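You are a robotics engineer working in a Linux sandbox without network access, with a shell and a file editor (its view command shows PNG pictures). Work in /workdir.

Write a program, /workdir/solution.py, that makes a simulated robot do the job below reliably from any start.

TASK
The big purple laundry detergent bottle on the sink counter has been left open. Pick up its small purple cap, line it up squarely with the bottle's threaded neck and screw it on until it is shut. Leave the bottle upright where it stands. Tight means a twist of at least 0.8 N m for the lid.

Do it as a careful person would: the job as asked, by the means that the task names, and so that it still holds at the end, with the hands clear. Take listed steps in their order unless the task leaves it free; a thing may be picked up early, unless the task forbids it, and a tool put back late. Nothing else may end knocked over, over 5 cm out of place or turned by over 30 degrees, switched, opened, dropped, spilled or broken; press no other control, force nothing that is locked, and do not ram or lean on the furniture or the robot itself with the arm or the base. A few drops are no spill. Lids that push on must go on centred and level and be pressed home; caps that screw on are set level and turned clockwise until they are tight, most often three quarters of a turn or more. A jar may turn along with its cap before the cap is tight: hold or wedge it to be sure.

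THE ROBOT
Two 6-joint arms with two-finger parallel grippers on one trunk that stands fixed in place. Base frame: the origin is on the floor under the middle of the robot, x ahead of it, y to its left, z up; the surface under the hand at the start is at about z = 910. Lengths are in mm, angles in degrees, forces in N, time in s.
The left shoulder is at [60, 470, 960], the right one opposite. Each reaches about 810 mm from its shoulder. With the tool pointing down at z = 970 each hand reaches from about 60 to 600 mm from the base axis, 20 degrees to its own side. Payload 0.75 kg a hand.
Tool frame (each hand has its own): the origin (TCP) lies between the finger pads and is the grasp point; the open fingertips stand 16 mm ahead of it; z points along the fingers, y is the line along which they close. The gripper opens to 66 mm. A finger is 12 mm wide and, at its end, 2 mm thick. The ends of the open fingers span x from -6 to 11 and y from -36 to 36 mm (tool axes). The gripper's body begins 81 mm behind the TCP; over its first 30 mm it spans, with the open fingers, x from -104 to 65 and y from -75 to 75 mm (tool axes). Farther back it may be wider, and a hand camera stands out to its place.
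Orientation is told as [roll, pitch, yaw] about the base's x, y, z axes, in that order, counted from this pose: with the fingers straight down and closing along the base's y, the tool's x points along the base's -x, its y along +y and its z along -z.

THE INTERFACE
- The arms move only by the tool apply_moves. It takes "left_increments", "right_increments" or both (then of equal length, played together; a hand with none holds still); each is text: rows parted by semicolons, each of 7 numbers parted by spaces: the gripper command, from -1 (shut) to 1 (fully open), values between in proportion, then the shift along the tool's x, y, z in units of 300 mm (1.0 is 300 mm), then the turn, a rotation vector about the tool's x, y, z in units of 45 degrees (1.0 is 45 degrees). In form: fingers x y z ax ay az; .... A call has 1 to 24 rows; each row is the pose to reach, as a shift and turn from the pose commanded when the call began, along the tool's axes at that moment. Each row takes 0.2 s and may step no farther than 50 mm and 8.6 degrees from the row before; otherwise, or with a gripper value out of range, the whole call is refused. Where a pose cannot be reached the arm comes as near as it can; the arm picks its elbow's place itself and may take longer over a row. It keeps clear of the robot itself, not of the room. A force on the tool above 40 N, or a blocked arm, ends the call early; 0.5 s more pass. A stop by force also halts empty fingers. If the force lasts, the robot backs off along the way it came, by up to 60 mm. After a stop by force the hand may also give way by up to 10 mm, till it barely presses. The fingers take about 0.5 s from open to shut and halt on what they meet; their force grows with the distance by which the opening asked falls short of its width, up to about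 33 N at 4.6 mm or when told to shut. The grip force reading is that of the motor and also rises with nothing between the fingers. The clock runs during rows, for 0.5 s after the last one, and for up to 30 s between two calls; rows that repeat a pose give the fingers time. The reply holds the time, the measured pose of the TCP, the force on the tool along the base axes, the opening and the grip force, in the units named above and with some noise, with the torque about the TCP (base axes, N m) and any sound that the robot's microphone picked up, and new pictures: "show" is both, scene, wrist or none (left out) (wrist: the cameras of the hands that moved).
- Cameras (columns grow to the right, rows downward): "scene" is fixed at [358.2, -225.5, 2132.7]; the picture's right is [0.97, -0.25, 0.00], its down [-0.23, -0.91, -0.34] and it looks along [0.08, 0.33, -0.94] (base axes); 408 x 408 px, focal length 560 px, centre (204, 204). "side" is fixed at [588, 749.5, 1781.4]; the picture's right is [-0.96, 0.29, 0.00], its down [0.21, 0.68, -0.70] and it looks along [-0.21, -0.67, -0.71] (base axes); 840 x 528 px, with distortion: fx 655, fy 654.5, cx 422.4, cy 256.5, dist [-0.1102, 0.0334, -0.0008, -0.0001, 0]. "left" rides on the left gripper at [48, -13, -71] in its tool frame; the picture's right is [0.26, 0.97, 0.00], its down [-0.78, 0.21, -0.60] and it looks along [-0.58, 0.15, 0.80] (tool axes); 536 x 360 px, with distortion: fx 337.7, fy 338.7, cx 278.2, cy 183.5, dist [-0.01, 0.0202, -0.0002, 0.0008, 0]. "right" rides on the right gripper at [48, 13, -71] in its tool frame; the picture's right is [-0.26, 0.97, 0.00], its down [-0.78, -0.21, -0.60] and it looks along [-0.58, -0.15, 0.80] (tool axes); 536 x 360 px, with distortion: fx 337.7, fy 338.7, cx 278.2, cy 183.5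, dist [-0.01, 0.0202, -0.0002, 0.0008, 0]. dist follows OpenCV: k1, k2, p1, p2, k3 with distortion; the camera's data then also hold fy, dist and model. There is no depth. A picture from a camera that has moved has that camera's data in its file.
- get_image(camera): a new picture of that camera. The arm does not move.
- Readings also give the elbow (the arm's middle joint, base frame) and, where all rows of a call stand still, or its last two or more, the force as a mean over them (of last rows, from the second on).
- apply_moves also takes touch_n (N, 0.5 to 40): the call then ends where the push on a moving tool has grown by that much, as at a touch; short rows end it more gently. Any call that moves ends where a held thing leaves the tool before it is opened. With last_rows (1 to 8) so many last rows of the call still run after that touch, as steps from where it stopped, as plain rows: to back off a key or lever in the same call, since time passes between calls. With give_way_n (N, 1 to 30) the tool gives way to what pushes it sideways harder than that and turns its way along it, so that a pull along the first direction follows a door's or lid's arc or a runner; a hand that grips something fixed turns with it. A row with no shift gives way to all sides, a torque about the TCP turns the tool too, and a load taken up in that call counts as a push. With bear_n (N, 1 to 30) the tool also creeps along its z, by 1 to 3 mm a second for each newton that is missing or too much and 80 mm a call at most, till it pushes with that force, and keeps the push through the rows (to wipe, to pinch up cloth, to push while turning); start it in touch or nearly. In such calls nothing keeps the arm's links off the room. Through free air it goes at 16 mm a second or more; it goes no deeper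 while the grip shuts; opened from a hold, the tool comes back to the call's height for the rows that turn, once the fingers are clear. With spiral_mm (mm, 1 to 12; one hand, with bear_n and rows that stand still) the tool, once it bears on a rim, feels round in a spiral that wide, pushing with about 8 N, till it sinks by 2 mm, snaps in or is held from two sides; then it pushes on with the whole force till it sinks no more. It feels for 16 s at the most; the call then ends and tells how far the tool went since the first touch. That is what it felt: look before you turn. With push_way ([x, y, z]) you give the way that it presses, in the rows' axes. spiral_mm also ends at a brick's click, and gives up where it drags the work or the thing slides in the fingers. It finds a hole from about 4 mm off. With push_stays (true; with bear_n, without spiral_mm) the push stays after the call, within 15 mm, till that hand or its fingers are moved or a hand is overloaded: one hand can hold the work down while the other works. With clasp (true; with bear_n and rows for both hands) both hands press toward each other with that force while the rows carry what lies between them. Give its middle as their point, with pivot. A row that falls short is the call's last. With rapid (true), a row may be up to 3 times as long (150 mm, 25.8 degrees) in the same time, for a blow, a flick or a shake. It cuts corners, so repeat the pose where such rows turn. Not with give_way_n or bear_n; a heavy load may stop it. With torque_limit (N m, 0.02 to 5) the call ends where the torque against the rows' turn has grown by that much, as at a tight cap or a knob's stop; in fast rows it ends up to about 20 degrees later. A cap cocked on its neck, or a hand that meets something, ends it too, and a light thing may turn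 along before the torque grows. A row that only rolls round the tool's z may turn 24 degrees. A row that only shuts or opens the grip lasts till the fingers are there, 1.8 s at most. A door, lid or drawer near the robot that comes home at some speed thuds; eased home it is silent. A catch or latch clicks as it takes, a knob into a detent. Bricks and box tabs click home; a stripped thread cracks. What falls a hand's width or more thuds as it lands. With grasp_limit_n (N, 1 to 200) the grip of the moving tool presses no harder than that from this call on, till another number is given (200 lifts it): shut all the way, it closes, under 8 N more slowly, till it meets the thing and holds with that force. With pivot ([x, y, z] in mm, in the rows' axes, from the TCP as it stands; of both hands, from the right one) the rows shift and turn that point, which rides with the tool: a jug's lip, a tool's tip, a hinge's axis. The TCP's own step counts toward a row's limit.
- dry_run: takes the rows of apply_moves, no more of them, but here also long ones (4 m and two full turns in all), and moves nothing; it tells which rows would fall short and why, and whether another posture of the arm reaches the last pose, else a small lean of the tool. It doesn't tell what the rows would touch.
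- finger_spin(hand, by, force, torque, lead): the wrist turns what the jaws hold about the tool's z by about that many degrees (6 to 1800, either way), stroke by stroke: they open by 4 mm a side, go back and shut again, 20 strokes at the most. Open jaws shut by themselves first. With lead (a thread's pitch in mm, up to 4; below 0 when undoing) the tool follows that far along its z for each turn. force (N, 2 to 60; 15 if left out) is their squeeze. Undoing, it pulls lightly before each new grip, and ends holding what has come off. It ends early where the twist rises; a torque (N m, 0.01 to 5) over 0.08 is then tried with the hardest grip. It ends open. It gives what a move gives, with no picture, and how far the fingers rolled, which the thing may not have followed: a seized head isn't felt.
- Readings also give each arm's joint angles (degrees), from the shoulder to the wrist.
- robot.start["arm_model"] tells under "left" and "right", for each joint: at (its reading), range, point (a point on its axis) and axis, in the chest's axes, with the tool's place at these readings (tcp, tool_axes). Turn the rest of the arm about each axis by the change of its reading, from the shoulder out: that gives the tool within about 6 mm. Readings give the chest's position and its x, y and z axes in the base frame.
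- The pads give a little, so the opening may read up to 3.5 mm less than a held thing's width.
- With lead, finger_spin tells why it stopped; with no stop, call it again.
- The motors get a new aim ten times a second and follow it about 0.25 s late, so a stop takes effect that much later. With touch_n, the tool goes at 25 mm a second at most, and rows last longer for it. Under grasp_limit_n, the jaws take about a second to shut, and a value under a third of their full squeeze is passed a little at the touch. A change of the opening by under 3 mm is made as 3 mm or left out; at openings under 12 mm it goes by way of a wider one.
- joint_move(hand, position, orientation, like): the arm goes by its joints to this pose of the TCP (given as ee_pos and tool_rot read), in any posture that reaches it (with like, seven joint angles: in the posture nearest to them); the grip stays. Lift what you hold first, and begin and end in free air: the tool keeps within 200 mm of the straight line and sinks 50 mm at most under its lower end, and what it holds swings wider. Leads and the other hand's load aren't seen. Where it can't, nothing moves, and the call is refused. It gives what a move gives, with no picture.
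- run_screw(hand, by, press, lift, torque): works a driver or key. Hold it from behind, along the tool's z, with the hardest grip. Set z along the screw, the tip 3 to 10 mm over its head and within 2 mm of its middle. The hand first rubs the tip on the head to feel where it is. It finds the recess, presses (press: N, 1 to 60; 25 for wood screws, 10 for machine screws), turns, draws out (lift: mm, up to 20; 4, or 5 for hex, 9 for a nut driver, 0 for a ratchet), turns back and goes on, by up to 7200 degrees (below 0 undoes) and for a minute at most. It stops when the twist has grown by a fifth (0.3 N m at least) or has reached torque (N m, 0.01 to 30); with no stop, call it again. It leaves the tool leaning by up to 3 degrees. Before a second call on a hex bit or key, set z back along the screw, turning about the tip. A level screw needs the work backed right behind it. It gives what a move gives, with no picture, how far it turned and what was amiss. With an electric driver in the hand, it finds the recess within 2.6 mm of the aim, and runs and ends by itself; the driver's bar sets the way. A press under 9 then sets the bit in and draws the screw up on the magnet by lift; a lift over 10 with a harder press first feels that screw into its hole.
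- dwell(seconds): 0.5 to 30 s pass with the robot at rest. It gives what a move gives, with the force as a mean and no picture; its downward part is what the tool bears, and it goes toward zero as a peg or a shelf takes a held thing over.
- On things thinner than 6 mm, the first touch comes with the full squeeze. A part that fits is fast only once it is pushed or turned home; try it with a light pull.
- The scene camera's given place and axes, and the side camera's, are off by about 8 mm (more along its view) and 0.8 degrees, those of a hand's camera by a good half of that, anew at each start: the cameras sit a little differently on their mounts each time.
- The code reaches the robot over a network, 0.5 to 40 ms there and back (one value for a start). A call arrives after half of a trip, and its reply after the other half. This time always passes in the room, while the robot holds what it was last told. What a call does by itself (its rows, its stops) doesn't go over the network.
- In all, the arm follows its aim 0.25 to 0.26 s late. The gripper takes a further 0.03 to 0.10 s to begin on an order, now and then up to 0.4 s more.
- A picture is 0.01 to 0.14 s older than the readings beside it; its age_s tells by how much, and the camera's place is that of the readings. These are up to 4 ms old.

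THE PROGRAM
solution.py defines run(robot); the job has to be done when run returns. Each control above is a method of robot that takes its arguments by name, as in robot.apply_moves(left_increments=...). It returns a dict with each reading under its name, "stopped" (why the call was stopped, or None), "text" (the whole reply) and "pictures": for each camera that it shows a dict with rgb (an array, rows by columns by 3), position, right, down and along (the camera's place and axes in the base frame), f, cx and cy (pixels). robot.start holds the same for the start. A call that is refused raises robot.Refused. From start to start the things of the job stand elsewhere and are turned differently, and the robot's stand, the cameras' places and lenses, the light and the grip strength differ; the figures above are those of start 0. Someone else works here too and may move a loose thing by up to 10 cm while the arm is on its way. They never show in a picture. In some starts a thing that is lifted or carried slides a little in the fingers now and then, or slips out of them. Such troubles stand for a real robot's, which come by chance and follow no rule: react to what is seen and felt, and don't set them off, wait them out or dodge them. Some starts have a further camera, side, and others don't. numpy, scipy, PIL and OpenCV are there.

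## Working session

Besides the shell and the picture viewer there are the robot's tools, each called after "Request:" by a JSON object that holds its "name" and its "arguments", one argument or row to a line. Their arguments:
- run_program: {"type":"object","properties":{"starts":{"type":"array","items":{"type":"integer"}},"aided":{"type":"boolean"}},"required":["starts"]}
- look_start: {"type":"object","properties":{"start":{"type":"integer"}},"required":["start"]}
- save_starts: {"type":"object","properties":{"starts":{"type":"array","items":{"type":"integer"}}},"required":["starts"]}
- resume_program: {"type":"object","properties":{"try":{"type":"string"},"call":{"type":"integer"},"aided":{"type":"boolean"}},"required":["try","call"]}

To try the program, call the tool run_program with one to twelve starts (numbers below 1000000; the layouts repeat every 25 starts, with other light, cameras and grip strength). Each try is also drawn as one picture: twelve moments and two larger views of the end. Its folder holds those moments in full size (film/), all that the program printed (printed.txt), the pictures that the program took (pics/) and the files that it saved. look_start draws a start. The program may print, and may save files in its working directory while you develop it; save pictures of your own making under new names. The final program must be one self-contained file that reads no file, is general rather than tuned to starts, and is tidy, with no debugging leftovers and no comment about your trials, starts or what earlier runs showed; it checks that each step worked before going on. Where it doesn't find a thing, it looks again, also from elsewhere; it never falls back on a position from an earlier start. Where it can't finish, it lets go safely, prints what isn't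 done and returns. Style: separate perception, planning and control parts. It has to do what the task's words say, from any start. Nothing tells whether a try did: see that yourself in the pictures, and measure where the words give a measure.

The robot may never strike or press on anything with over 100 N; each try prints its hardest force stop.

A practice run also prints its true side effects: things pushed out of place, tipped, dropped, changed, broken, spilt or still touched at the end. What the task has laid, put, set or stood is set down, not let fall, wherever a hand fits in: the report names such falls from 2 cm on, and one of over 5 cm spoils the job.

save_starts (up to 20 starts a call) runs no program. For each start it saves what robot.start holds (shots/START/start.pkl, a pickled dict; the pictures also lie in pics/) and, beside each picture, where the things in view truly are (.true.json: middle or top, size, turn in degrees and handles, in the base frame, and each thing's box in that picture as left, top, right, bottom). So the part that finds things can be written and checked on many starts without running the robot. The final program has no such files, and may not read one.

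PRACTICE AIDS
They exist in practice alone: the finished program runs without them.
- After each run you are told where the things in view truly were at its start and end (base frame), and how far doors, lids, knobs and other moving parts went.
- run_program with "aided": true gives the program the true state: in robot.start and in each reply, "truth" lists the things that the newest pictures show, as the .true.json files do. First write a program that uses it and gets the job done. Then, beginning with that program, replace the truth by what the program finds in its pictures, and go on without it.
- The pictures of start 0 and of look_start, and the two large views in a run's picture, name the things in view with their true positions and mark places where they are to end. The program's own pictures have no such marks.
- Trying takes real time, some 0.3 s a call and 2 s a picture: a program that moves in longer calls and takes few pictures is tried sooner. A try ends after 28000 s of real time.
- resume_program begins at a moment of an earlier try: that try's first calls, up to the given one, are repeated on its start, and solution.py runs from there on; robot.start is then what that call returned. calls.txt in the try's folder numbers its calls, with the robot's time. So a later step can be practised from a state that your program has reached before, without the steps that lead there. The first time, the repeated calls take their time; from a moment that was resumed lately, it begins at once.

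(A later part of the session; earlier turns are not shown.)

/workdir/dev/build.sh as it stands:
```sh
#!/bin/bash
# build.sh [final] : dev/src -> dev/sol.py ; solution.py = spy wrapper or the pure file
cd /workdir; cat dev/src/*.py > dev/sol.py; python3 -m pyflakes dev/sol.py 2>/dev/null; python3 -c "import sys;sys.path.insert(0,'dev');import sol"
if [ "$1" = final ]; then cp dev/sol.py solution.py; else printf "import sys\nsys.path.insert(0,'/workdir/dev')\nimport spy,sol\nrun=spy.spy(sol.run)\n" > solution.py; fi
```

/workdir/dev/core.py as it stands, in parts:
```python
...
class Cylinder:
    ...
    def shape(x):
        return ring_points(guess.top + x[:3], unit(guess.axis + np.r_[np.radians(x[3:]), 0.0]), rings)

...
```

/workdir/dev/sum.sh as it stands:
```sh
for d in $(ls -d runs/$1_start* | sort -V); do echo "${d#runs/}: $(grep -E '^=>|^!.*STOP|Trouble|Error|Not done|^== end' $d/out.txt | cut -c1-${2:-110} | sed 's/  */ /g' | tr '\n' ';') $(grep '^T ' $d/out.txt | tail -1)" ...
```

```bash
cd /workdir; ls runs/036_start204/ ; ls runs/036_start204/pics | head -60 | tr '\n' ' '; sed -n 50,75p runs/036_start204/calls.txt | cut -c1-200; cat dev/ls.py; cat dev/spy.py
```

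```text
calls.txt
film
film.png
pics
printed.txt
solution.py
000_left.json 000_left.png 000_right.json 000_right.png 000_scene.json 000_scene.png 000_side.json 000_side.png 001_scene.json 001_scene.png 004_left.json 004_left.png 006_left.json 006_left.png 010_right.json 010_right.png 011_right.json 011_right.png 013_left.json 013_left.png 016_left.json 016_left.png 018_left.json 018_left.png 019_scene.json 019_scene.png 023_right.json 023_right.png 026_right.json 026_right.png 030_right.json 030_right.png 041_right.json 041_right.png 042_left.json 042_left.png 045_left.json 045_left.png 050_left.json 050_left.png 066_left.json 066_left.png 068_right.json 068_right.png 070_scene.json 070_scene.png 072_left.json 072_left.png 074_left.json 074_left.png 077_left.json 077_left.png 079_left.json 079_left.png 082_left.json 082_left.png 084_left.json 084_left.png 085_left.json 085_left.png 50 79.8 s apply_moves
51 81.6 s apply_moves
52 85.8 s apply_moves
53 86.5 s apply_moves
54 90.4 s apply_moves
55 91.1 s apply_moves
56 91.2 s get_image
57 93.9 s apply_moves
58 94.6 s apply_moves
59 95.9 s apply_moves
60 96.7 s apply_moves
61 97.9 s apply_moves
62 98.7 s apply_moves
63 100.4 s apply_moves
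64 101.1 s apply_moves
65 102.3 s apply_moves
66 103.1 s apply_moves
67 104.3 s apply_moves
68 105.1 s apply_moves
69 105.9 s apply_moves
70 107.1 s apply_moves
71 107.8 s apply_moves
72 107.9 s get_image
73 110.2 s apply_moves
74 110.9 s apply_moves
75 112.2 s apply_moves
import sys,cv2,numpy as np,pickle,glob
# usage: ls.py run cols scale call[:cam] ...   -> dev/m0.png
d=pickle.load(open(glob.glob(f'/workdir/runs/*{sys.argv[1]}')[-1]+'/spy.pkl','rb'));log=d['log'];cols,sc=int(sys.argv[2]),float(sys.argv[3]);ims=[]
for a in sys.argv[4:]:
    k,_,cam=a.partition(':')
    for c,p in log[int(k)-d['base']]['pictures'].items():
        if cam and c!=cam: continue
        im=cv2.imdecode(p['rgb'],1)
        if c in('left','right'): im=im[::-1,::-1]
        s=sc*360/im.shape[0]
        im=cv2.resize(np.ascontiguousarray(im),None,fx=s,fy=s,interpolation=cv2.INTER_AREA if s<1 else cv2.INTER_CUBIC)
        cv2.putText(im,f'{k} {c}',(4,16),0,0.5,(0,255,255),1);ims.append(im)
H=max(i.shape[0] for i in ims);W=max(i.shape[1] for i in ims)
ims=[cv2.copyMakeBorder(i,0,H-i.shape[0],0,W-i.shape[1],0) for i in ims]
while len(ims)%cols:ims.append(np.zeros_like(ims[0]))
cv2.imwrite('/workdir/dev/m0.png',np.vstack([np.hstack(ims[r:r+cols]) for r in range(0,len(ims),cols)]))
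"""dev-only: run dev/sol.py with logging"""
import sys,pickle,time,traceback,functools,numpy as np
sys.path.insert(0,'/workdir/dev')
import sol,lib,cv2
np.set_printoptions(precision=1,suppress=True,linewidth=220)
class Rec:
    def __init__(s,robot,base=0): s.r=robot;s.start=robot.start;s.Refused=robot.Refused;s.log=[s.slim(robot.start)];s.last={};s.base=base;s.T=lib.things(robot.start)
    def slim(s,r):
        r=dict(r)
        if r.get('pictures'): r['pictures']={k:{**p,'rgb':cv2.imencode('.jpg',p['rgb'][:,:,::-1],[1,96])[1]} for k,p in r['pictures'].items()}
        return r
    @property
    def n(s): return s.base+len(s.log)-1
    def __getattr__(s,n):
        if n.startswith('__'): raise AttributeError(n)
        def f(**kw):
            r=getattr(s.r,n)(**kw);s.log.append({**s.slim(r),'call':(n,kw)})
            for h in [h for h in('left','right') if h+'_increments' in kw or kw.get('hand')==h]:
                R=lib.rpy2R(r[h+'_tool_rot']);o=' '.join(f'{k}={v}' for k,v in kw.items() if 'incre' not in k and k not in('hand','position','orientation'))
                print('#%d t%.0f %s n%d p%s ypr%s F%s T%s g%.1f/%.0f q%s %s'%(s.n,r['t'],h[0],kw.get(h+'_increments','').count(';')+1,r[h+'_ee_pos'],lib.ypr(R),np.round(r[h+'_force']).astype(int),r[h+'_torque'],r[h+'_finger_gap'],r[h+'_grip_force'],np.round(r[h+'_joint angles']).astype(int)[[0,1,3,4,5,6]],o))
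            if r.get('stopped'): print('!',s.n,'STOP',r['stopped'][:200])
            ex=[l for l in r['text'].split('\n') if l and not l.startswith(('t:','left_','right_','chest','left joints','right joints','taken','stopped in')) and 'stops so far' not in l]
            if ex and n!='get_image' and not(n=='joint_move' and s.n<12): print('!',s.n,'TXT',' | '.join(ex)[:300])
            if r.get('pictures') and 'truth' in r:
                s.T={**s.T,**lib.things(r)};s.log[-1]['T']=s.T
                cur={k:(t['centre'],t['yaw'],t['tilt']) for k,t in s.T.items()}
                if cur!=s.last: print('T',s.n,' '.join(f'{k[:3]} {[int(a) for a in v[0]]} y{v[1]:.0f} t{v[2]}' for k,v in sorted(cur.items())),'rel %.0f'%sol.wrap(cur['lid'][1]-cur['laundry detergent'][1]) if len(cur)==2 else '')
                s.last=cur
            return r
        return f
def patch(R):
    def wrapf(owner,name,fmt):
        fn=getattr(owner,name)
        @functools.wraps(fn)
        def g(*a,**k):
            out=fn(*a,**k);t=fmt(out,*a,**k)
            if t: print(t)
            return out
        setattr(owner,name,g)
    def keep(kind,view,**k):
        R.fits.append(dict(kind=kind,n=getattr(view,'n',None),cam=getattr(view,'cam',None),origin=view.origin,axes=view.axes,white=view.white,T=R.T,**k))
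    R.fits=[]
    init=sol.View.__init__
    def vinit(s,p,white=(1.,1.,1.)):
        init(s,p,white);s.white=white;s.n=R.n;s.cam=next(iter(R.log[-1].get('pictures') or {None:0}))
    sol.View.__init__=vinit
    names={sol.CAP_RINGS:'cap',sol.SEATED_RINGS:'seated',sol.NECK_RINGS:'neck'}
    def cyl(o,view,g,rings,*a,**k):
        keep(names[rings],view,guess=g.top,top=o.top,axis=o.axis,seen=o.seen)
        t=R.T.get('laundry detergent' if names[rings]=='neck' else 'lid');e=''
        if t: e='err%s'%(o.top-np.r_[t['centre'][:2],1162 if names[rings]=='neck' else t['centre'][2]+20])
        return f'v {view.n} {view.cam} {names[rings]} {o.top} moved{o.top-g.top} tilt{o.axis[:2]*57.3} seen {o.seen:.2f} {e}'
    wrapf(sol,'fit_cylinder',cyl)
    def bot(o,views,foot,yaws,*a,**k):
        for v in views: keep('bottle',v,foot=o.foot,yaw=o.yaw,capped=(a[0] if a else k.get('capped',False)),nyaw=len(yaws))
        t=R.T.get('laundry detergent');e=''
        if t: e='err%s %.0f'%(o.foot-np.r_[t['centre'][:2],910],sol.wrap(o.yaw-t['yaw']))
        return f'v {views[0].n} bottle {o.foot} yaw {o.yaw:.0f} match {o.match:.2f} {e}'
    wrapf(sol,'fit_bottle',bot)
    wrapf(sol,'fit_mount',lambda o,v,p,*a:f'v mount {o[0]-p} seen {o[2]:.2f} white {100*sol.white_of(v)}')
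    wrapf(sol,'level_correction',lambda o,*a:f'l {R.n} corr {o[0]} sd {np.sqrt(np.trace(o[1])):.2f}')
    wrapf(sol,'turning_shift',lambda o,l,l2,f,c:f'v shift {o} clutter {len(c)}')
    wrapf(sol.Arm,'go',lambda o,s,p,*a,**k:f'g {R.n} {s.hand[0]} miss {s.pose()[0]-p} lag {s.lag[0]}{s.lag[1]}')
    def step(name):
        fn=getattr(sol.Job,name)
        def g(s,*a,**k):
            print(f'== {R.n} {name}',*[np.round(x,1) for x in a if not isinstance(x,sol.Arm) and (np.ndim(x)==0 or len(x)==3 and name!='hard_stroke')])
            if name in TOP: R.states[R.n,name]=state(s)
            o=fn(s,*a,**k)
            if name=='slip_on': print('=> sunk %.1f held'%s.sunk(a[0]),s.left.held.top,s.left.held.axis*57.3)
            if name in('hard_stroke','slip_on'): print('=>',R.n,name,np.round(np.array(o,float),2).tolist())
            return o
        setattr(sol.Job,name,g)
    R.states={}
    for n in TOP+['stroke','find_neck','line_up','slip_on','hard_stroke']:
        if hasattr(sol.Job,n): step(n)
TOP='survey prepare pick_cap pass_cap part_hands set_cap_down seat_cap present_handle hold_handle tighten leave_handle put_back withdraw'.split()
def state(j):
    return pickle.dumps(({k:v for k,v in j.__dict__.items() if k not in('robot','left','right','sidesteps') and not callable(v)},[{k:v for k,v in a.__dict__.items() if k not in('robot','readings')} for a in(j.left,j.right)]))
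def restore(R,run,call):
    d=pickle.load(open(f'/workdir/runs/{run}/spy.pkl','rb'));job,arms=pickle.loads([v for (n,_),v in d['states'].items() if n==call][0])
    now=R.start;first=load(run)[0];R.start=first;j=sol.Job(R);j.__dict__.update(job)
    for a,x in zip((j.left,j.right),arms):a.__dict__.update(x)
    last=[r for r in d['log'][:call-d['base']+1] if 'left_ee_pos' in r][-1]
    j.left.readings.update({k:v for k,v in {**last,**now}.items() if k!='pictures'});R.log[0]['first']=d['log'][0].get('first',d['log'][0])
    return j
def unpack(r):
    return {**r,'pictures':{k:{**p,'rgb':cv2.imdecode(p['rgb'],1)[:,:,::-1].copy()} for k,p in r['pictures'].items()}} if r.get('pictures') else r
def load(run):
    l=pickle.load(open(f'/workdir/runs/{run}/spy.pkl','rb'))['log'];return [unpack(l[0].get('first',l[0]))]
def spy(fn,base=0):
    def run(robot):
        so=sys.stdout;sys.stdout=open('out.txt','w');R=Rec(robot,base);patch(R);t0=time.time()
        try: fn(R)
        except Exception as e: traceback.print_exc(file=sys.stdout);print('EXC',repr(e),'at',R.n,file=so)
        print('== end',R.n,'real %.0fs'%(time.time()-t0))
        sys.stdout.flush();sys.stdout=so;pickle.dump(dict(log=R.log,fits=R.fits,states=R.states,base=base),open('spy.pkl','wb'))
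    return run
```

View /workdir/runs/036_start204/film.png

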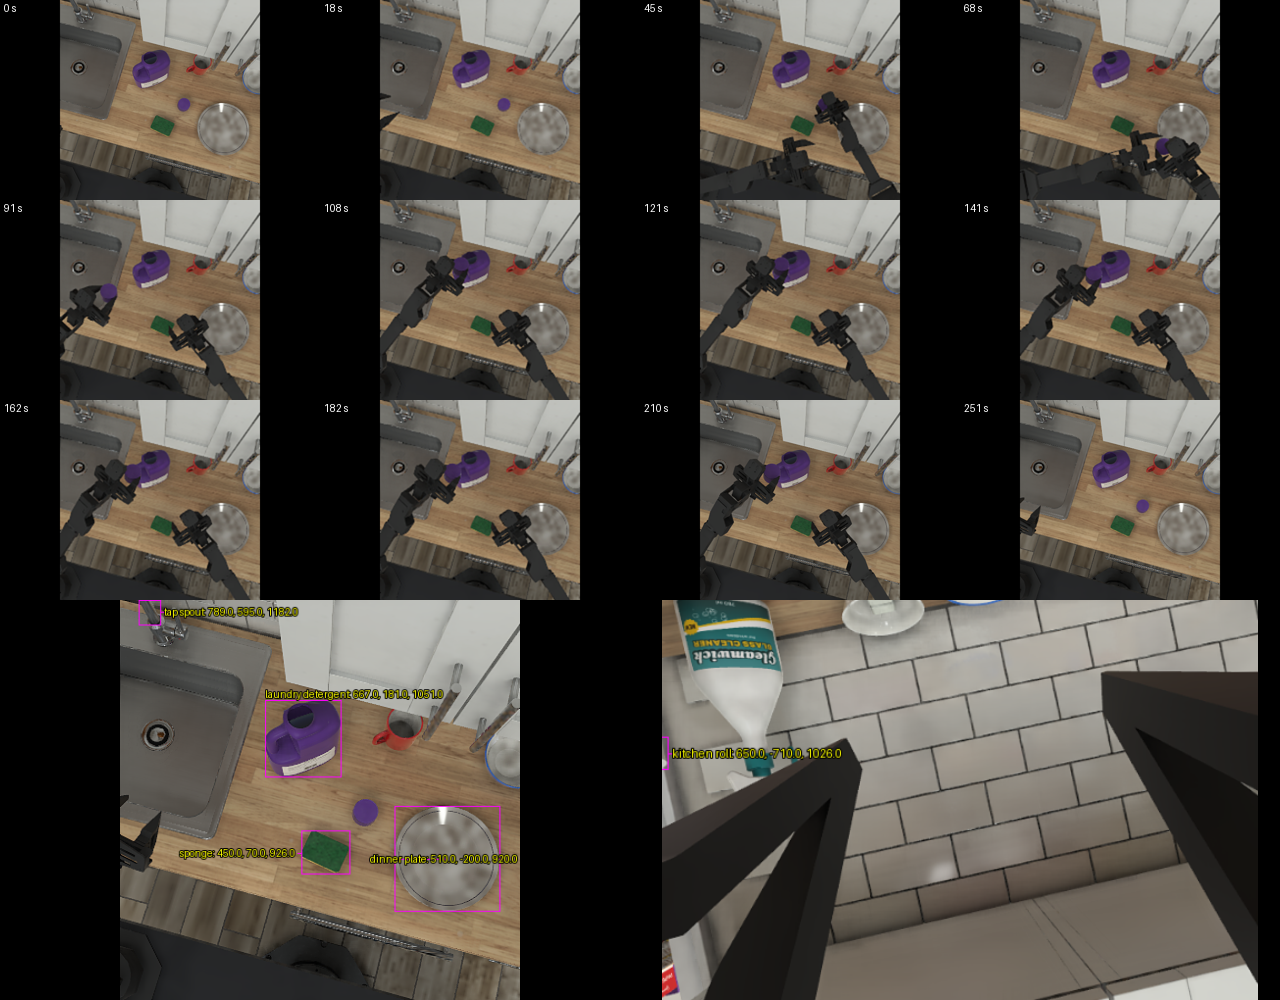

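```bash
cd /workdir; cat > dev/lp.py <<'E'
import sys,cv2,numpy as np,glob
# usage: lp.py run cols scale name ... (pics of a run) -> dev/m0.png
d=glob.glob(f'/workdir/runs/*{sys.argv[1]}')[-1];cols,sc=int(sys.argv[2]),float(sys.argv[3]);ims=[]
for a in sys.argv[4:]:
    for f in sorted(glob.glob(f'{d}/pics/{a}*.png')):
        im=cv2.imread(f)
        if 'left' in f or 'right' in f: im=im[::-1,::-1]
        s=sc*360/im.shape[0];im=cv2.resize(np.ascontiguousarray(im),None,fx=s,fy=s,interpolation=cv2.INTER_AREA if s<1 else cv2.INTER_CUBIC)
        cv2.putText(im,f.split('/')[-1][:-4],(4,16),0,0.5,(0,255,255),1);ims.append(im)
H=max(i.shape[0] for i in ims);W=max(i.shape[1] for i in ims)
ims=[cv2.copyMakeBorder(i,0,H-i.shape[0],0,W-i.shape[1],0) for i in ims]
while len(ims)%cols:ims.append(np.zeros_like(ims[0]))
cv2.imwrite('/workdir/dev/m0.png',np.vstack([np.hstack(ims[r:r+cols]) for r in range(0,len(ims),cols)]))
E
python3 dev/lp.py 036_start204 3 0.85 066 072 074 077 079 082
```

```text
(no output)
```

View /workdir/dev/m0.png

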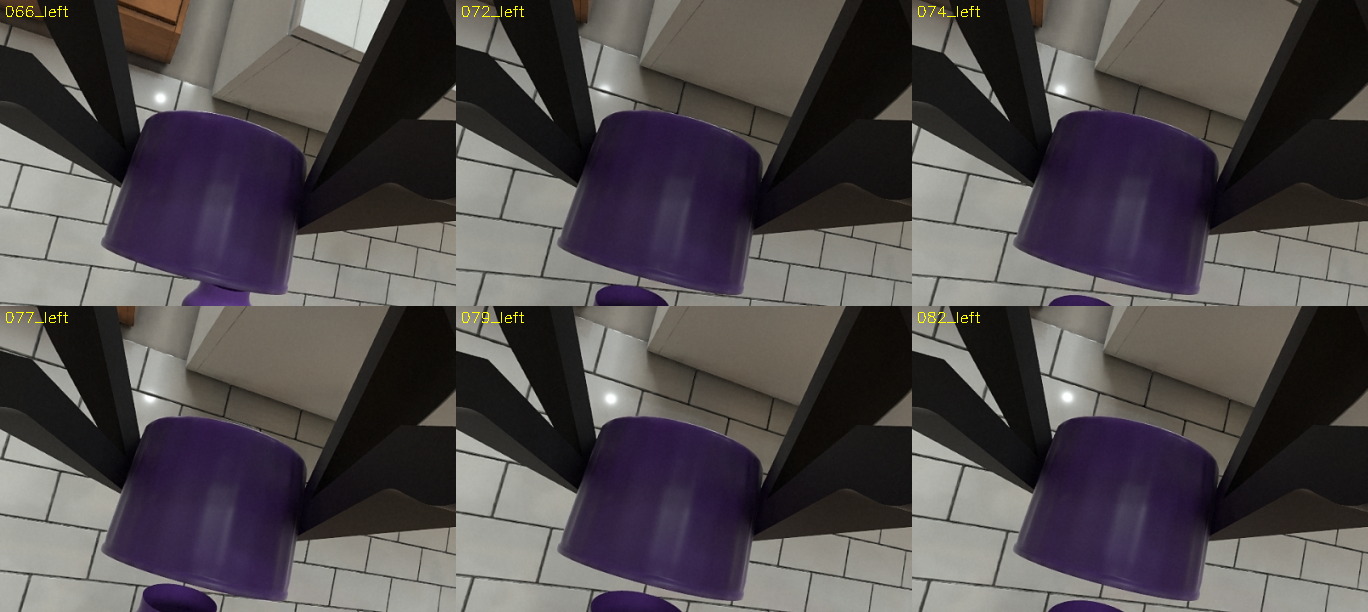

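```bash
cd /workdir; cp solution.py dev/final_036.py; bash dev/build.sh; cat solution.py
```

```text
import sys
sys.path.insert(0,'/workdir/dev')
import spy,sol
run=spy.spy(sol.run)
```

Request:
{"name": "run_program", "arguments": {
  "starts": [204,202,219,217,304,302,319,305,307,312,316,321],
  "aided": true
}}

```text
start 204: the program ran to its end; ended at 467 s after 288 calls; force stops 0; side effects: none; picture: runs/037_start204/film.png
truly, at the start (base frame, mm): laundry detergent middle [667.0, 181.0, 1051.0], turned 128.0 degrees; dish cloth middle [530.0, -590.0, 911.0], its own corners [[709.0, -717.0, 911.0], [660.0, -421.0, 911.0], [359.0, -465.0, 911.0], [411.0, -764.0, 911.0]], 100% lying open; dinner plate middle [510.0, -200.0, 920.0], turned 90.0 degrees; kitchen roll middle [650.0, -710.0, 1026.0], turned 90.0 degrees
truly, at the end (base frame, mm): laundry detergent middle [668.0, 181.0, 1051.0], turned 130.0 degrees; lid middle [668.0, 181.0, 1177.0], turned -130.0 degrees; dinner plate middle [510.0, -200.0, 920.0], turned 90.0 degrees; dish cloth middle [530.0, -590.0, 911.0], its own corners [[709.0, -717.0, 911.0], [660.0, -421.0, 911.0], [359.0, -465.0, 911.0], [411.0, -764.0, 911.0]], 100% lying open; tap spout middle [789.0, 595.0, 1182.0], turned to 0.0 degrees (shut 0.0, open 60.0); sponge middle [450.0, 70.0, 926.0]; kitchen roll middle [650.0, -710.0, 1026.0], turned 90.0 degrees
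truly, parts that move: tap spout turns from 0 (shut) to 60 (open) degrees: 0 at the start, 0 to 0 on the way, 0 at the end; dishwasher program dial turns from 0 (shut) to 240 (open) degrees: 0 at the start, 0 to 0 on the way, 0 at the end; candles drawer slides from 0 (shut) to 95 (open) mm: -0 at the start, -0 to -0 on the way, -0 at the end; ginger drawer slides from 0 (shut) to 95 (open) mm: 0 at the start, 0 to 0 on the way, 0 at the end

start 202: the program ran to its end; ended at 358 s after 227 calls; force stops 0; side effects: none; picture: runs/037_start202/film.png
truly, at the start (base frame, mm): laundry detergent middle [416.0, 144.0, 1051.0], turned -33.0 degrees; dinner plate middle [460.0, -300.0, 920.0], turned 90.0 degrees; dish cloth middle [480.0, -690.0, 911.0], its own corners [[659.0, -817.0, 911.0], [610.0, -521.0, 911.0], [309.0, -565.0, 911.0], [361.0, -864.0, 911.0]], 100% lying open; tap spout middle [739.0, 495.0, 1182.0], turned to 0.0 degrees (shut 0.0, open 60.0)
truly, at the end (base frame, mm): laundry detergent middle [415.0, 144.0, 1051.0], turned -38.0 degrees; lid middle [415.0, 144.0, 1177.0], turned -150.0 degrees; dinner plate middle [460.0, -300.0, 920.0], turned 90.0 degrees; tap spout middle [739.0, 495.0, 1182.0], turned to 0.0 degrees (shut 0.0, open 60.0); cereal bowl middle [720.0, -400.0, 941.0], turned 90.0 degrees; dish cloth middle [480.0, -690.0, 911.0], its own corners [[659.0, -817.0, 911.0], [610.0, -521.0, 911.0], [309.0, -565.0, 911.0], [361.0, -864.0, 911.0]], 100% lying open
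truly, parts that move: tap spout turns from 0 (shut) to 60 (open) degrees: 0 at the start, 0 to 0 on the way, 0 at the end; dishwasher program dial turns from 0 (shut) to 240 (open) degrees: 0 at the start, 0 to 0 on the way, 0 at the end

start 219: the program ran to its end; ended at 439 s after 280 calls; force stops 0; side effects: none; picture: runs/037_start219/film.png
truly, at the start (base frame, mm): laundry detergent middle [587.0, 225.0, 1052.0], turned -13.0 degrees; dish cloth middle [480.0, -640.0, 911.0], its own corners [[659.0, -767.0, 911.0], [610.0, -471.0, 911.0], [309.0, -515.0, 911.0], [361.0, -814.0, 911.0]], 100% lying open; dinner plate middle [460.0, -250.0, 920.0], turned 90.0 degrees; kitchen roll middle [600.0, -760.0, 1026.0], turned 90.0 degrees; tap spout middle [739.0, 545.0, 1182.0], turned to 0.0 degrees (shut 0.0, open 60.0)
truly, at the end (base frame, mm): laundry detergent middle [587.0, 223.0, 1051.0], turned -15.0 degrees; lid middle [587.0, 223.0, 1177.0], turned -137.0 degrees; dinner plate middle [460.0, -250.0, 920.0], turned 90.0 degrees; tap spout middle [739.0, 545.0, 1182.0], turned to 0.0 degrees (shut 0.0, open 60.0); dish cloth middle [480.0, -640.0, 911.0], its own corners [[659.0, -767.0, 911.0], [610.0, -471.0, 911.0], [309.0, -515.0, 911.0], [361.0, -814.0, 911.0]], 100% lying open; cereal bowl middle [720.0, -350.0, 941.0], turned 90.0 degrees
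truly, parts that move: tap spout turns from 0 (shut) to 60 (open) degrees: 0 at the start, 0 to 0 on the way, 0 at the end; dishwasher program dial turns from 0 (shut) to 240 (open) degrees: 0 at the start, 0 to 0 on the way, 0 at the end; dishwasher power button slides from 0 (shut) to 2 (open) mm: -0 at the start, -0 to -0 on the way, -0 at the end; candles drawer slides from 0 (shut) to 95 (open) mm: 0 at the start, 0 to 0 on the way, 0 at the end; tap lever turns from 0 (shut) to 40 (open) degrees: 0 at the start, 0 to 0 on the way, 0 at the end; bouillon drawer slides from 0 (shut) to 95 (open) mm: 0 at the start, 0 to 0 on the way, 0 at the end; ginger drawer slides from 0 (shut) to 95 (open) mm: 0 at the start, 0 to 0 on the way, 0 at the end

start 217: the program ran to its end; ended at 459 s after 292 calls; force stops 2, the hardest at 40 N; side effects: none; picture: runs/037_start217/film.png
truly, at the start (base frame, mm): laundry detergent middle [637.0, 208.0, 1051.0], turned 2.0 degrees; dish cloth middle [480.0, -640.0, 911.0], its own corners [[659.0, -767.0, 911.0], [610.0, -471.0, 911.0], [309.0, -515.0, 911.0], [361.0, -814.0, 911.0]], 100% lying open; dinner plate middle [460.0, -250.0, 920.0], turned 90.0 degrees; kitchen roll middle [600.0, -760.0, 1026.0], turned 90.0 degrees
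truly, at the end (base frame, mm): laundry detergent middle [637.0, 205.0, 1051.0], turned 2.0 degrees; lid middle [637.0, 205.0, 1177.0], turned -132.0 degrees; dinner plate middle [460.0, -250.0, 920.0], turned 90.0 degrees; dish cloth middle [480.0, -640.0, 911.0], its own corners [[659.0, -767.0, 911.0], [610.0, -471.0, 911.0], [309.0, -515.0, 911.0], [361.0, -814.0, 911.0]], 100% lying open; cereal bowl middle [720.0, -350.0, 941.0], turned 90.0 degrees
truly, parts that move: tap spout turns from 0 (shut) to 60 (open) degrees: 0 at the start, 0 to 0 on the way, 0 at the end; candles drawer slides from 0 (shut) to 95 (open) mm: -0 at the start, -0 to -0 on the way, -0 at the end; bouillon drawer slides from 0 (shut) to 95 (open) mm: 0 at the start, 0 to 0 on the way, 0 at the end; ginger drawer slides from 0 (shut) to 95 (open) mm: 0 at the start, 0 to 0 on the way, 0 at the end; tap lever turns from 0 (shut) to 40 (open) degrees: 0 at the start, 0 to 0 on the way, 0 at the end

start 304: the program ran to its end; ended at 521 s after 330 calls; force stops 0; side effects: none; picture: runs/037_start304/film.png
truly, at the start (base frame, mm): laundry detergent middle [667.0, 181.0, 1051.0], turned 128.0 degrees; dish cloth middle [530.0, -590.0, 911.0], its own corners [[709.0, -717.0, 911.0], [660.0, -421.0, 911.0], [359.0, -465.0, 911.0], [411.0, -764.0, 911.0]], 100% lying open; dinner plate middle [510.0, -200.0, 920.0], turned 90.0 degrees; kitchen roll middle [650.0, -710.0, 1026.0], turned 90.0 degrees
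truly, at the end (base frame, mm): laundry detergent middle [667.0, 183.0, 1051.0], turned 126.0 degrees; lid middle [667.0, 183.0, 1177.0], turned -84.0 degrees; dinner plate middle [510.0, -200.0, 920.0], turned 90.0 degrees; dish cloth middle [530.0, -590.0, 911.0], its own corners [[709.0, -717.0, 911.0], [660.0, -421.0, 911.0], [359.0, -465.0, 911.0], [411.0, -764.0, 911.0]], 100% lying open; kitchen roll middle [650.0, -710.0, 1026.0], turned 90.0 degrees; sponge middle [450.0, 70.0, 926.0]
truly, parts that move: tap spout turns from 0 (shut) to 60 (open) degrees: 0 at the start, 0 to 0 on the way, 0 at the end; dishwasher program dial turns from 0 (shut) to 240 (open) degrees: 0 at the start, 0 to 0 on the way, 0 at the end; candles drawer slides from 0 (shut) to 95 (open) mm: -0 at the start, -0 to -0 on the way, -0 at the end; ginger drawer slides from 0 (shut) to 95 (open) mm: 0 at the start, 0 to 0 on the way, 0 at the end

start 302: the program ran to its end; ended at 359 s after 226 calls; force stops 0; side effects: none; picture: runs/037_start302/film.png
truly, at the start (base frame, mm): laundry detergent middle [416.0, 144.0, 1051.0], turned -33.0 degrees; dinner plate middle [460.0, -300.0, 920.0], turned 90.0 degrees; dish cloth middle [480.0, -690.0, 911.0], its own corners [[659.0, -817.0, 911.0], [610.0, -521.0, 911.0], [309.0, -565.0, 911.0], [361.0, -864.0, 911.0]], 100% lying open; tap spout middle [739.0, 495.0, 1182.0], turned to 0.0 degrees (shut 0.0, open 60.0)
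truly, at the end (base frame, mm): laundry detergent middle [414.0, 139.0, 1051.0], turned -38.0 degrees; lid middle [414.0, 139.0, 1177.0], turned -149.0 degrees; dinner plate middle [460.0, -300.0, 920.0], turned 90.0 degrees; tap spout middle [739.0, 495.0, 1182.0], turned to 0.0 degrees (shut 0.0, open 60.0); cereal bowl middle [720.0, -400.0, 941.0], turned 90.0 degrees; dish cloth middle [480.0, -690.0, 911.0], its own corners [[659.0, -817.0, 911.0], [610.0, -521.0, 911.0], [309.0, -565.0, 911.0], [361.0, -864.0, 911.0]], 100% lying open
truly, parts that move: tap spout turns from 0 (shut) to 60 (open) degrees: 0 at the start, 0 to 0 on the way, 0 at the end; dishwasher program dial turns from 0 (shut) to 240 (open) degrees: 0 at the start, 0 to 0 on the way, 0 at the end; dishwasher power button slides from 0 (shut) to 2 (open) mm: -0 at the start, -0 to -0 on the way, -0 at the end

start 319: the program ran to its end; ended at 427 s after 272 calls; force stops 0; side effects: none; picture: runs/037_start319/film.png
truly, at the start (base frame, mm): laundry detergent middle [587.0, 225.0, 1052.0], turned -13.0 degrees; dish cloth middle [480.0, -640.0, 911.0], its own corners [[659.0, -767.0, 911.0], [610.0, -471.0, 911.0], [309.0, -515.0, 911.0], [361.0, -814.0, 911.0]], 100% lying open; dinner plate middle [460.0, -250.0, 920.0], turned 90.0 degrees; kitchen roll middle [600.0, -760.0, 1026.0], turned 90.0 degrees; tap spout middle [739.0, 545.0, 1182.0], turned to 0.0 degrees (shut 0.0, open 60.0)
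truly, at the end (base frame, mm): laundry detergent middle [583.0, 224.0, 1051.0], turned -14.0 degrees; lid middle [583.0, 224.0, 1177.0], turned -146.0 degrees; dinner plate middle [460.0, -250.0, 920.0], turned 90.0 degrees; tap spout middle [739.0, 545.0, 1182.0], turned to 0.0 degrees (shut 0.0, open 60.0); dish cloth middle [480.0, -640.0, 911.0], its own corners [[659.0, -767.0, 911.0], [610.0, -471.0, 911.0], [309.0, -515.0, 911.0], [361.0, -814.0, 911.0]], 100% lying open; cereal bowl middle [720.0, -350.0, 941.0], turned 90.0 degrees
truly, parts that move: tap spout turns from 0 (shut) to 60 (open) degrees: 0 at the start, 0 to 0 on the way, 0 at the end; dishwasher program dial turns from 0 (shut) to 240 (open) degrees: 0 at the start, 0 to 0 on the way, 0 at the end; dishwasher power button slides from 0 (shut) to 2 (open) mm: -0 at the start, -0 to -0 on the way, -0 at the end; candles drawer slides from 0 (shut) to 95 (open) mm: 0 at the start, 0 to 0 on the way, 0 at the end; tap lever turns from 0 (shut) to 40 (open) degrees: 0 at the start, 0 to 0 on the way, 0 at the end; bouillon drawer slides from 0 (shut) to 95 (open) mm: 0 at the start, 0 to 0 on the way, 0 at the end

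start 305: the program ran to its end; ended at 448 s after 281 calls; force stops 0; side effects: none; picture: runs/037_start305/film.png
truly, at the start (base frame, mm): laundry detergent middle [502.0, 111.0, 1052.0], turned 37.0 degrees; dinner plate middle [460.0, -350.0, 920.0], turned 90.0 degrees; dish cloth middle [480.0, -740.0, 911.0], its own corners [[659.0, -867.0, 911.0], [610.0, -571.0, 911.0], [309.0, -615.0, 911.0], [361.0, -914.0, 911.0]], 100% lying open; tap spout middle [739.0, 445.0, 1182.0], turned to 0.0 degrees (shut 0.0, open 60.0); lid middle [520.0, -150.0, 930.0], turned 90.0 degrees
truly, at the end (base frame, mm): laundry detergent middle [500.0, 108.0, 1051.0], turned 38.0 degrees; lid middle [500.0, 108.0, 1177.0], turned -136.0 degrees; dinner plate middle [460.0, -350.0, 920.0], turned 90.0 degrees; tap spout middle [739.0, 445.0, 1182.0], turned to 0.0 degrees (shut 0.0, open 60.0); sponge middle [400.0, -80.0, 926.0]; cereal bowl middle [720.0, -450.0, 941.0], turned 90.0 degrees
truly, parts that move: tap spout turns from 0 (shut) to 60 (open) degrees: 0 at the start, 0 to 0 on the way, 0 at the end; candles drawer slides from 0 (shut) to 95 (open) mm: 0 at the start, 0 to 0 on the way, 0 at the end

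start 307: the program ran to its end; ended at 476 s after 305 calls; force stops 0; side effects: none; picture: runs/037_start307/film.png
truly, at the start (base frame, mm): laundry detergent middle [624.0, 170.0, 1051.0], turned 139.0 degrees; dish cloth middle [530.0, -590.0, 911.0], its own corners [[709.0, -717.0, 911.0], [660.0, -421.0, 911.0], [359.0, -465.0, 911.0], [411.0, -764.0, 911.0]], 100% lying open; dinner plate middle [510.0, -200.0, 920.0], turned 90.0 degrees; kitchen roll middle [650.0, -710.0, 1026.0], turned 90.0 degrees
truly, at the end (base frame, mm): laundry detergent middle [622.0, 171.0, 1051.0], turned 137.0 degrees; lid middle [622.0, 171.0, 1177.0], turned -137.0 degrees; dinner plate middle [510.0, -200.0, 920.0], turned 90.0 degrees; dish cloth middle [530.0, -590.0, 911.0], its own corners [[709.0, -717.0, 911.0], [660.0, -421.0, 911.0], [359.0, -465.0, 911.0], [411.0, -764.0, 911.0]], 100% lying open; tap spout middle [789.0, 595.0, 1182.0], turned to 0.0 degrees (shut 0.0, open 60.0); kitchen roll middle [650.0, -710.0, 1026.0], turned 90.0 degrees; sponge middle [450.0, 70.0, 926.0]
truly, parts that move: tap spout turns from 0 (shut) to 60 (open) degrees: 0 at the start, 0 to 0 on the way, 0 at the end; dishwasher program dial turns from 0 (shut) to 240 (open) degrees: 0 at the start, 0 to 0 on the way, 0 at the end; dishwasher power button slides from 0 (shut) to 2 (open) mm: -0 at the start, -0 to -0 on the way, -0 at the end; candles drawer slides from 0 (shut) to 95 (open) mm: 0 at the start, 0 to 0 on the way, 0 at the end

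start 312: the program ran to its end; ended at 427 s after 267 calls; force stops 0; side effects: none; picture: runs/037_start312/film.png
truly, at the start (base frame, mm): laundry detergent middle [528.0, 143.0, 1051.0], turned 109.0 degrees; dish cloth middle [480.0, -590.0, 911.0], its own corners [[659.0, -717.0, 911.0], [610.0, -421.0, 911.0], [309.0, -465.0, 911.0], [361.0, -764.0, 911.0]], 100% lying open; dinner plate middle [460.0, -200.0, 920.0], turned 90.0 degrees; kitchen roll middle [600.0, -710.0, 1026.0], turned 90.0 degrees
truly, at the end (base frame, mm): laundry detergent middle [529.0, 149.0, 1051.0], turned 109.0 degrees; lid middle [529.0, 149.0, 1177.0], turned -145.0 degrees; dinner plate middle [460.0, -200.0, 920.0], turned 90.0 degrees; dish cloth middle [480.0, -590.0, 911.0], its own corners [[659.0, -717.0, 911.0], [610.0, -421.0, 911.0], [309.0, -465.0, 911.0], [361.0, -764.0, 911.0]], 100% lying open; kitchen roll middle [600.0, -710.0, 1026.0], turned 90.0 degrees; cereal bowl middle [720.0, -300.0, 941.0], turned 90.0 degrees; sponge middle [400.0, 70.0, 926.0]
truly, parts that move: tap spout turns from 0 (shut) to 60 (open) degrees: 0 at the start, 0 to 0 on the way, 0 at the end; dishwasher program dial turns from 0 (shut) to 240 (open) degrees: 0 at the start, 0 to 0 on the way, 0 at the end; candles drawer slides from 0 (shut) to 95 (open) mm: -0 at the start, -0 to -0 on the way, -0 at the end

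start 316: the program ran to its end; ended at 466 s after 290 calls; force stops 0; side effects: none; picture: runs/037_start316/film.png
truly, at the start (base frame, mm): laundry detergent middle [564.0, 210.0, 1051.0], turned -156.0 degrees; dish cloth middle [480.0, -640.0, 911.0], its own corners [[659.0, -767.0, 911.0], [610.0, -471.0, 911.0], [309.0, -515.0, 911.0], [361.0, -814.0, 911.0]], 100% lying open; dinner plate middle [460.0, -250.0, 920.0], turned 90.0 degrees; kitchen roll middle [600.0, -760.0, 1026.0], turned 90.0 degrees; tap spout middle [739.0, 545.0, 1182.0], turned to 0.0 degrees (shut 0.0, open 60.0)
truly, at the end (base frame, mm): laundry detergent middle [565.0, 210.0, 1051.0], turned -155.0 degrees; lid middle [565.0, 210.0, 1177.0], turned -132.0 degrees; dinner plate middle [460.0, -250.0, 920.0], turned 90.0 degrees; tap spout middle [739.0, 545.0, 1182.0], turned to 0.0 degrees (shut 0.0, open 60.0); dish cloth middle [480.0, -640.0, 911.0], its own corners [[659.0, -767.0, 911.0], [610.0, -471.0, 911.0], [309.0, -515.0, 911.0], [361.0, -814.0, 911.0]], 100% lying open; cereal bowl middle [720.0, -350.0, 941.0], turned 90.0 degrees
truly, parts that move: tap spout turns from 0 (shut) to 60 (open) degrees: 0 at the start, 0 to 0 on the way, 0 at the end; candles drawer slides from 0 (shut) to 95 (open) mm: 0 at the start, 0 to 0 on the way, 0 at the end; tap lever turns from 0 (shut) to 40 (open) degrees: 0 at the start, 0 to 0 on the way, 0 at the end

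start 321: the program ran to its end; ended at 454 s after 289 calls; force stops 0; side effects: none; picture: runs/037_start321/film.png
truly, at the start (base frame, mm): laundry detergent middle [589.0, 217.0, 1051.0], turned 25.0 degrees; dish cloth middle [530.0, -590.0, 911.0], its own corners [[709.0, -717.0, 911.0], [660.0, -421.0, 911.0], [359.0, -465.0, 911.0], [411.0, -764.0, 911.0]], 100% lying open; dinner plate middle [510.0, -200.0, 920.0], turned 90.0 degrees; kitchen roll middle [650.0, -710.0, 1026.0], turned 90.0 degrees
truly, at the end (base frame, mm): laundry detergent middle [590.0, 218.0, 1051.0], turned 22.0 degrees; lid middle [590.0, 218.0, 1177.0], turned -139.0 degrees; dinner plate middle [510.0, -200.0, 920.0], turned 90.0 degrees; dish cloth middle [530.0, -590.0, 911.0], its own corners [[709.0, -717.0, 911.0], [660.0, -421.0, 911.0], [359.0, -465.0, 911.0], [411.0, -764.0, 911.0]], 100% lying open; tap spout middle [789.0, 595.0, 1182.0], turned to 0.0 degrees (shut 0.0, open 60.0); sponge middle [450.0, 70.0, 926.0]
truly, parts that move: tap spout turns from 0 (shut) to 60 (open) degrees: 0 at the start, 0 to 0 on the way, 0 at the end; candles drawer slides from 0 (shut) to 95 (open) mm: 0 at the start, 0 to 0 on the way, 0 at the end
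```

```bash
cd /workdir; cat dev/tight.py; python3 dev/tight.py 037; bash dev/sum.sh 037 130 | cut -c1-520
```

```text
import sys,re,glob,numpy as np
w=lambda a:(a+180)%360-180
for dn in sorted(glob.glob(f'/workdir/runs/{sys.argv[1]}_start*'),key=lambda s:int(s.split('start')[-1])):
    t=open(dn+'/out.txt').read();num=lambda s:[float(x) for x in re.findall(r'-?\d+\.?\d*',s)]
    T=lambda s:[(num(a),float(b),float(c),float(d)) for a,b,c,d in re.findall(r'^T \d+ lau (\[.*?\]) y(\S+) t(\S+) .*rel (\S+)',s,re.M)]
    try:
        a,b=t.index(' tighten'),t.index(' put_back');pre,mid,post=T(t[:a]),T(t[a:b]),T(t[b:])
        th=num(re.findall(r'slip_on (\[.*\])',t)[-1]);se=[num(x)[2]-th[2] for x in re.findall(r'seated (\[.*?\])',t)]
        first=T(t)[0];last=(pre+mid+post)[-1];sh=re.findall(r'v shift (\[.*?\])',t)[0]
        print(dn.split('_')[-1],'rel snug',[int(w(x[3]-last[3])) for x in pre[-3:]+mid+post[:1]],'drift after %.0f'%w(last[3]-post[0][3]),'top-thread %.0f %.0f..%.0f'%(se[0],min(se),max(se)),'shift',num(sh)[:2],'end off',[int(x) for x in np.subtract(last[0],first[0])[:2]],int(w(last[1]-first[1])),'maxtilt',max(x[2] for x in T(t)),'strokes',t.count('== ')and len(re.findall(r'== \d+ stroke',t)),'gap',re.findall(r'g(\d+\.\d)/\d+ q.*\n== \d+ tighten',t))
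    except Exception as e: print(dn,repr(e))
start202 rel snug [63, 17, 17, 17, 0] drift after 0 top-thread 6 3..6 shift [0.0, 0.0] end off [-1, 0] -5 maxtilt 0.0 strokes 7 gap ['22.6']
start204 rel snug [18, 18, 18, 17, 0] drift after 0 top-thread 6 3..6 shift [-27.0, -36.0] end off [1, 0] 2 maxtilt 0.0 strokes 10 gap ['24.1']
start217 rel snug [29, 19, 20, 20, 0] drift after 0 top-thread 6 3..6 shift [-27.0, -36.0] end off [0, -3] 0 maxtilt 0.0 strokes 9 gap ['20.9']
start219 rel snug [57, 20, 19, 19, 0] drift after 0 top-thread 4 -1..4 shift [-15.0, -42.0] end off [0, -2] -2 maxtilt 1.0 strokes 9 gap ['20.6']
start302 rel snug [75, 18, 17, 17, 1] drift after -1 top-thread 6 3..6 shift [-3.0, -9.0] end off [-2, -5] -5 maxtilt 0.0 strokes 7 gap ['22.9']
start304 rel snug [14, 13, 13, 13, 0] drift after 0 top-thread 6 2..7 shift [-27.0, -36.0] end off [0, 2] -2 maxtilt 0.0 strokes 12 gap ['21.5']
start305 rel snug [19, 15, 15, 15, 0] drift after 0 top-thread 6 2..6 shift [-9.0, -27.0] end off [-2, -3] 1 maxtilt 1.0 strokes 10 gap ['23.5']
start307 rel snug [18, 17, 18, 17, 0] drift after 0 top-thread 6 2..6 shift [-15.0, -24.0] end off [-2, 1] -2 maxtilt 0.0 strokes 11 gap ['22.6']
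start312 rel snug [19, 19, 18, 19, 1] drift after -1 top-thread 7 2..7 shift [0.0, 3.0] end off [1, 6] 0 maxtilt 0.0 strokes 9 gap ['21.8']
start316 rel snug [17, 17, 16, 17, 0] drift after 0 top-thread 6 3..6 shift [-27.0, -36.0] end off [1, 0] 1 maxtilt 0.0 strokes 10 gap ['21.3']
start319 rel snug [78, 35, 18, 18, 0] drift after 0 top-thread 5 2..5 shift [-15.0, -42.0] end off [-4, -1] -1 maxtilt 1.0 strokes 9 gap ['20.5']
start321 rel snug [32, 19, 19, 18, 1] drift after -1 top-thread 7 2..7 shift [-21.0, -39.0] end off [1, 1] -3 maxtilt 0.0 strokes 10 gap ['22.6']
037_start202: => sunk 33.4 held [-27.6 0. -0.2] [-56.3 0.3 -10.8];=> 64 slip_on 1.0;=> 185 hard_stroke [0.0, 0.4, 0.59, 0.76, 1.02, 1.24, 1.51];== end 227 real 549s; T 221 lau [415, 144, 1051] y-38 t0 lid [415, 144, 1177] y-150 t0 rel -112
037_start204: => sunk 32.2 held [-15.8 0.3 -1.9] [-53. 0. -21.7];=> 74 slip_on 1.0;=> 225 hard_stroke [0.0, 0.47, 0.64, 0.67, 0.83, 1.08, 1.3, 1.47];== end 288 real 744s; T 282 lau [668, 181, 1051] y130 t0 lid [668, 181, 1177] y-130 t0 rel 100
037_start217: => sunk 34.2 held [-28.9 0.2 -0.5] [-56. -0.1 -12. ];=> 71 slip_on 1.0;! 180 STOP stopped in row 5 (right hand): the force on the tool passed its limit at 40 N (the readings are from after the stop); t;! 200 STOP stopped in row 2 (right hand): the force on the tool passed its limit at 40 N (the readings are from after the stop); t;=> 223 hard_stroke [0.0, 0.71, 0.69, 0.69, 0.85, 1.15, 1.28, 1.28, 1.27, 1.3, 1.48];== end 292 real 739s; T 286 lau [637, 205, 1051] y2 t0 lid [637, 205, 1177] y-132 t0 rel 
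037_start219: => sunk 31.6 held [-19.3 0.7 0.5] [-55.5 0.7 -14.2];=> 70 slip_on 1.0;=> 211 hard_stroke [0.0, 0.46, 0.64, 0.66, 0.87, 0.86, 1.29, 1.46];== end 280 real 705s; T 274 lau [587, 223, 1051] y-15 t0 lid [587, 223, 1177] y-137 t0 rel -122
037_start302: => sunk 33.5 held [-29. 0.7 -0.9] [-56.1 1.3 -11.4];=> 62 slip_on 1.0;=> 185 hard_stroke [0.0, 0.52, 0.47, 0.7, 0.96, 1.08, 1.18, 1.44];== end 226 real 558s; T 220 lau [414, 139, 1051] y-38 t0 lid [414, 139, 1177] y-149 t0 rel -111
037_start304: => sunk 33.1 held [-25.6 0.6 -0.8] [-55.8 1.6 -12.9];=> 80 slip_on 1.0;=> 261 hard_stroke [0.0, 0.64, 0.72, 0.77, 0.91, 1.28, 1.35];== end 330 real 848s; T 324 lau [667, 183, 1051] y126 t0 lid [667, 183, 1177] y-84 t0 rel 150
037_start305: => sunk 35.7 held [-28.1 0.3 -1.6] [-56.1 0.5 -11.5];=> 70 slip_on 1.0;=> 207 hard_stroke [0.0, 0.51, 0.69, 0.69, 1.0, 1.09, 1.21, 1.37, 1.34];== end 281 real 713s; T 275 lau [500, 108, 1051] y38 t0 lid [500, 108, 1177] y-136 t0 rel -174
037_start307: => sunk 33.4 held [-25.6 0.7 0.2] [-56.1 0.9 -11.5];=> 73 slip_on 1.0;=> 244 hard_stroke [0.0, 0.37, 0.37, 0.66, 0.87, 1.07, 1.42, 1.44];== end 305 real 759s; T 299 lau [622, 171, 1051] y137 t0 lid [622, 171, 1177] y-137 t0 rel 86
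037_start312: => sunk 33.5 held [-16.5 0.4 1.5] [-54.6 0.4 -17.3];=> 70 slip_on 1.0;=> 225 hard_stroke [0.0, 0.33, 0.55, 0.72, 0.99, 0.78, 1.13, 1.37, 1.49];== end 267 real 676s; T 261 lau [529, 149, 1051] y109 t0 lid [529, 149, 1177] y-145 t0 rel 106
037_start316: => sunk 34.2 held [-24.9 0.5 -1.6] [-55.9 1.1 -12.7];=> 70 slip_on 1.0;=> 242 hard_stroke [0.0, 0.54, 0.65, 0.75, 0.86, 0.98, 1.18, 1.38, 1.5];== end 290 real 748s; T 284 lau [565, 210, 1051] y-155 t0 lid [565, 210, 1177] y-132 t0 rel 23
037_start319: => sunk 34.5 held [-30.4 0.3 -1.1] [-56. 0.5 -12.2];=> 67 slip_on 1.0;=> 208 hard_stroke [0.0, 0.41, 0.63, 0.77, 0.75, 1.0, 1.12, 1.27, 1.45];== end 272 real 680s; T 266 lau [583, 224, 1051] y-14 t0 lid [583, 224, 1177] y-146 t0 rel -132
037_start321: => sunk 33.8 held [-15.5 0.4 1.5] [-54.5 0.1 -17.7];=> 74 slip_on 1.0;=> 212 hard_stroke [0.0, 0.36, 0.55, 0.66, 0.98, 1.14, 1.43, 1.46];== end 289 real 723s; T 283 lau [590, 218, 1051] y22 t0 lid [590, 218, 1177] y-139 t0 rel -161
```

```bash
cd /workdir; echo; grep -E '^T |^== |^=> ' runs/037_start304/out.txt | sed -n '14,200p' | awk '!/^T/ || NR%2==0' | cut -c1-110 | sed -n '1,75p'
```

```text
== 58 find_neck
T 60 lau [667, 181, 1051] y128 t0 lid [560, 215, 1217] y133 t11 rel 5
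== 62 slip_on [ 664.3  181.6 1194.8]
T 75 lau [667, 181, 1051] y128 t0 lid [674, 179, 1226] y135 t8 rel 7
=> sunk 33.1 held [-25.6   0.6  -0.8] [-55.8   1.6 -12.9]
=> 80 slip_on 1.0
T 85 lau [668, 182, 1051] y128 t0 lid [668, 181, 1179] y134 t0 rel 6
== 85 present_handle
== 85 stroke -254.2
== 101 stroke -261.9
T 118 lau [641, 148, 1051] y96 t0 lid [641, 148, 1179] y130 t0 rel 34
== 119 stroke -226.6
T 132 lau [640, 147, 1051] y91 t0 lid [640, 147, 1179] y59 t0 rel -32
== 133 stroke -222.8
T 149 lau [642, 147, 1051] y86 t0 lid [642, 147, 1178] y-10 t0 rel -96
== 150 stroke -218.7
T 163 lau [640, 146, 1051] y81 t0 lid [640, 146, 1177] y-80 t0 rel -161
== 164 stroke -216.6
T 177 lau [641, 147, 1051] y47 t0 lid [641, 147, 1177] y-150 t0 rel 163
== 178 stroke -178.6
T 191 lau [639, 147, 1051] y-23 t0 lid [639, 147, 1177] y141 t0 rel 164
== 192 stroke -104.4
T 205 lau [639, 146, 1051] y-92 t0 lid [639, 146, 1177] y71 t0 rel 163
== 206 stroke -34.3
T 218 lau [639, 144, 1051] y-127 t0 lid [639, 144, 1177] y36 t0 rel 163
== 219 hold_handle
== 226 tighten
== 239 hard_stroke -14.4 4.0
T 241 lau [640, 144, 1051] y-126 t0 lid [640, 144, 1177] y37 t0 rel 163
=> 261 hard_stroke [0.0, 0.64, 0.72, 0.77, 0.91, 1.28, 1.35]
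== 261 leave_handle
== 266 put_back
T 268 lau [642, 141, 1051] y-133 t0 lid [642, 141, 1177] y17 t0 rel 150
== 269 stroke -103.7
T 285 lau [638, 146, 1051] y158 t0 lid [638, 146, 1177] y-52 t0 rel 150
== 286 stroke -27.7
T 301 lau [640, 147, 1051] y130 t0 lid [640, 147, 1177] y-80 t0 rel 150
== 303 stroke -4.0
T 324 lau [667, 183, 1051] y126 t0 lid [667, 183, 1177] y-84 t0 rel 150
== 326 withdraw
== 328 withdraw
== end 330 real 848s
```

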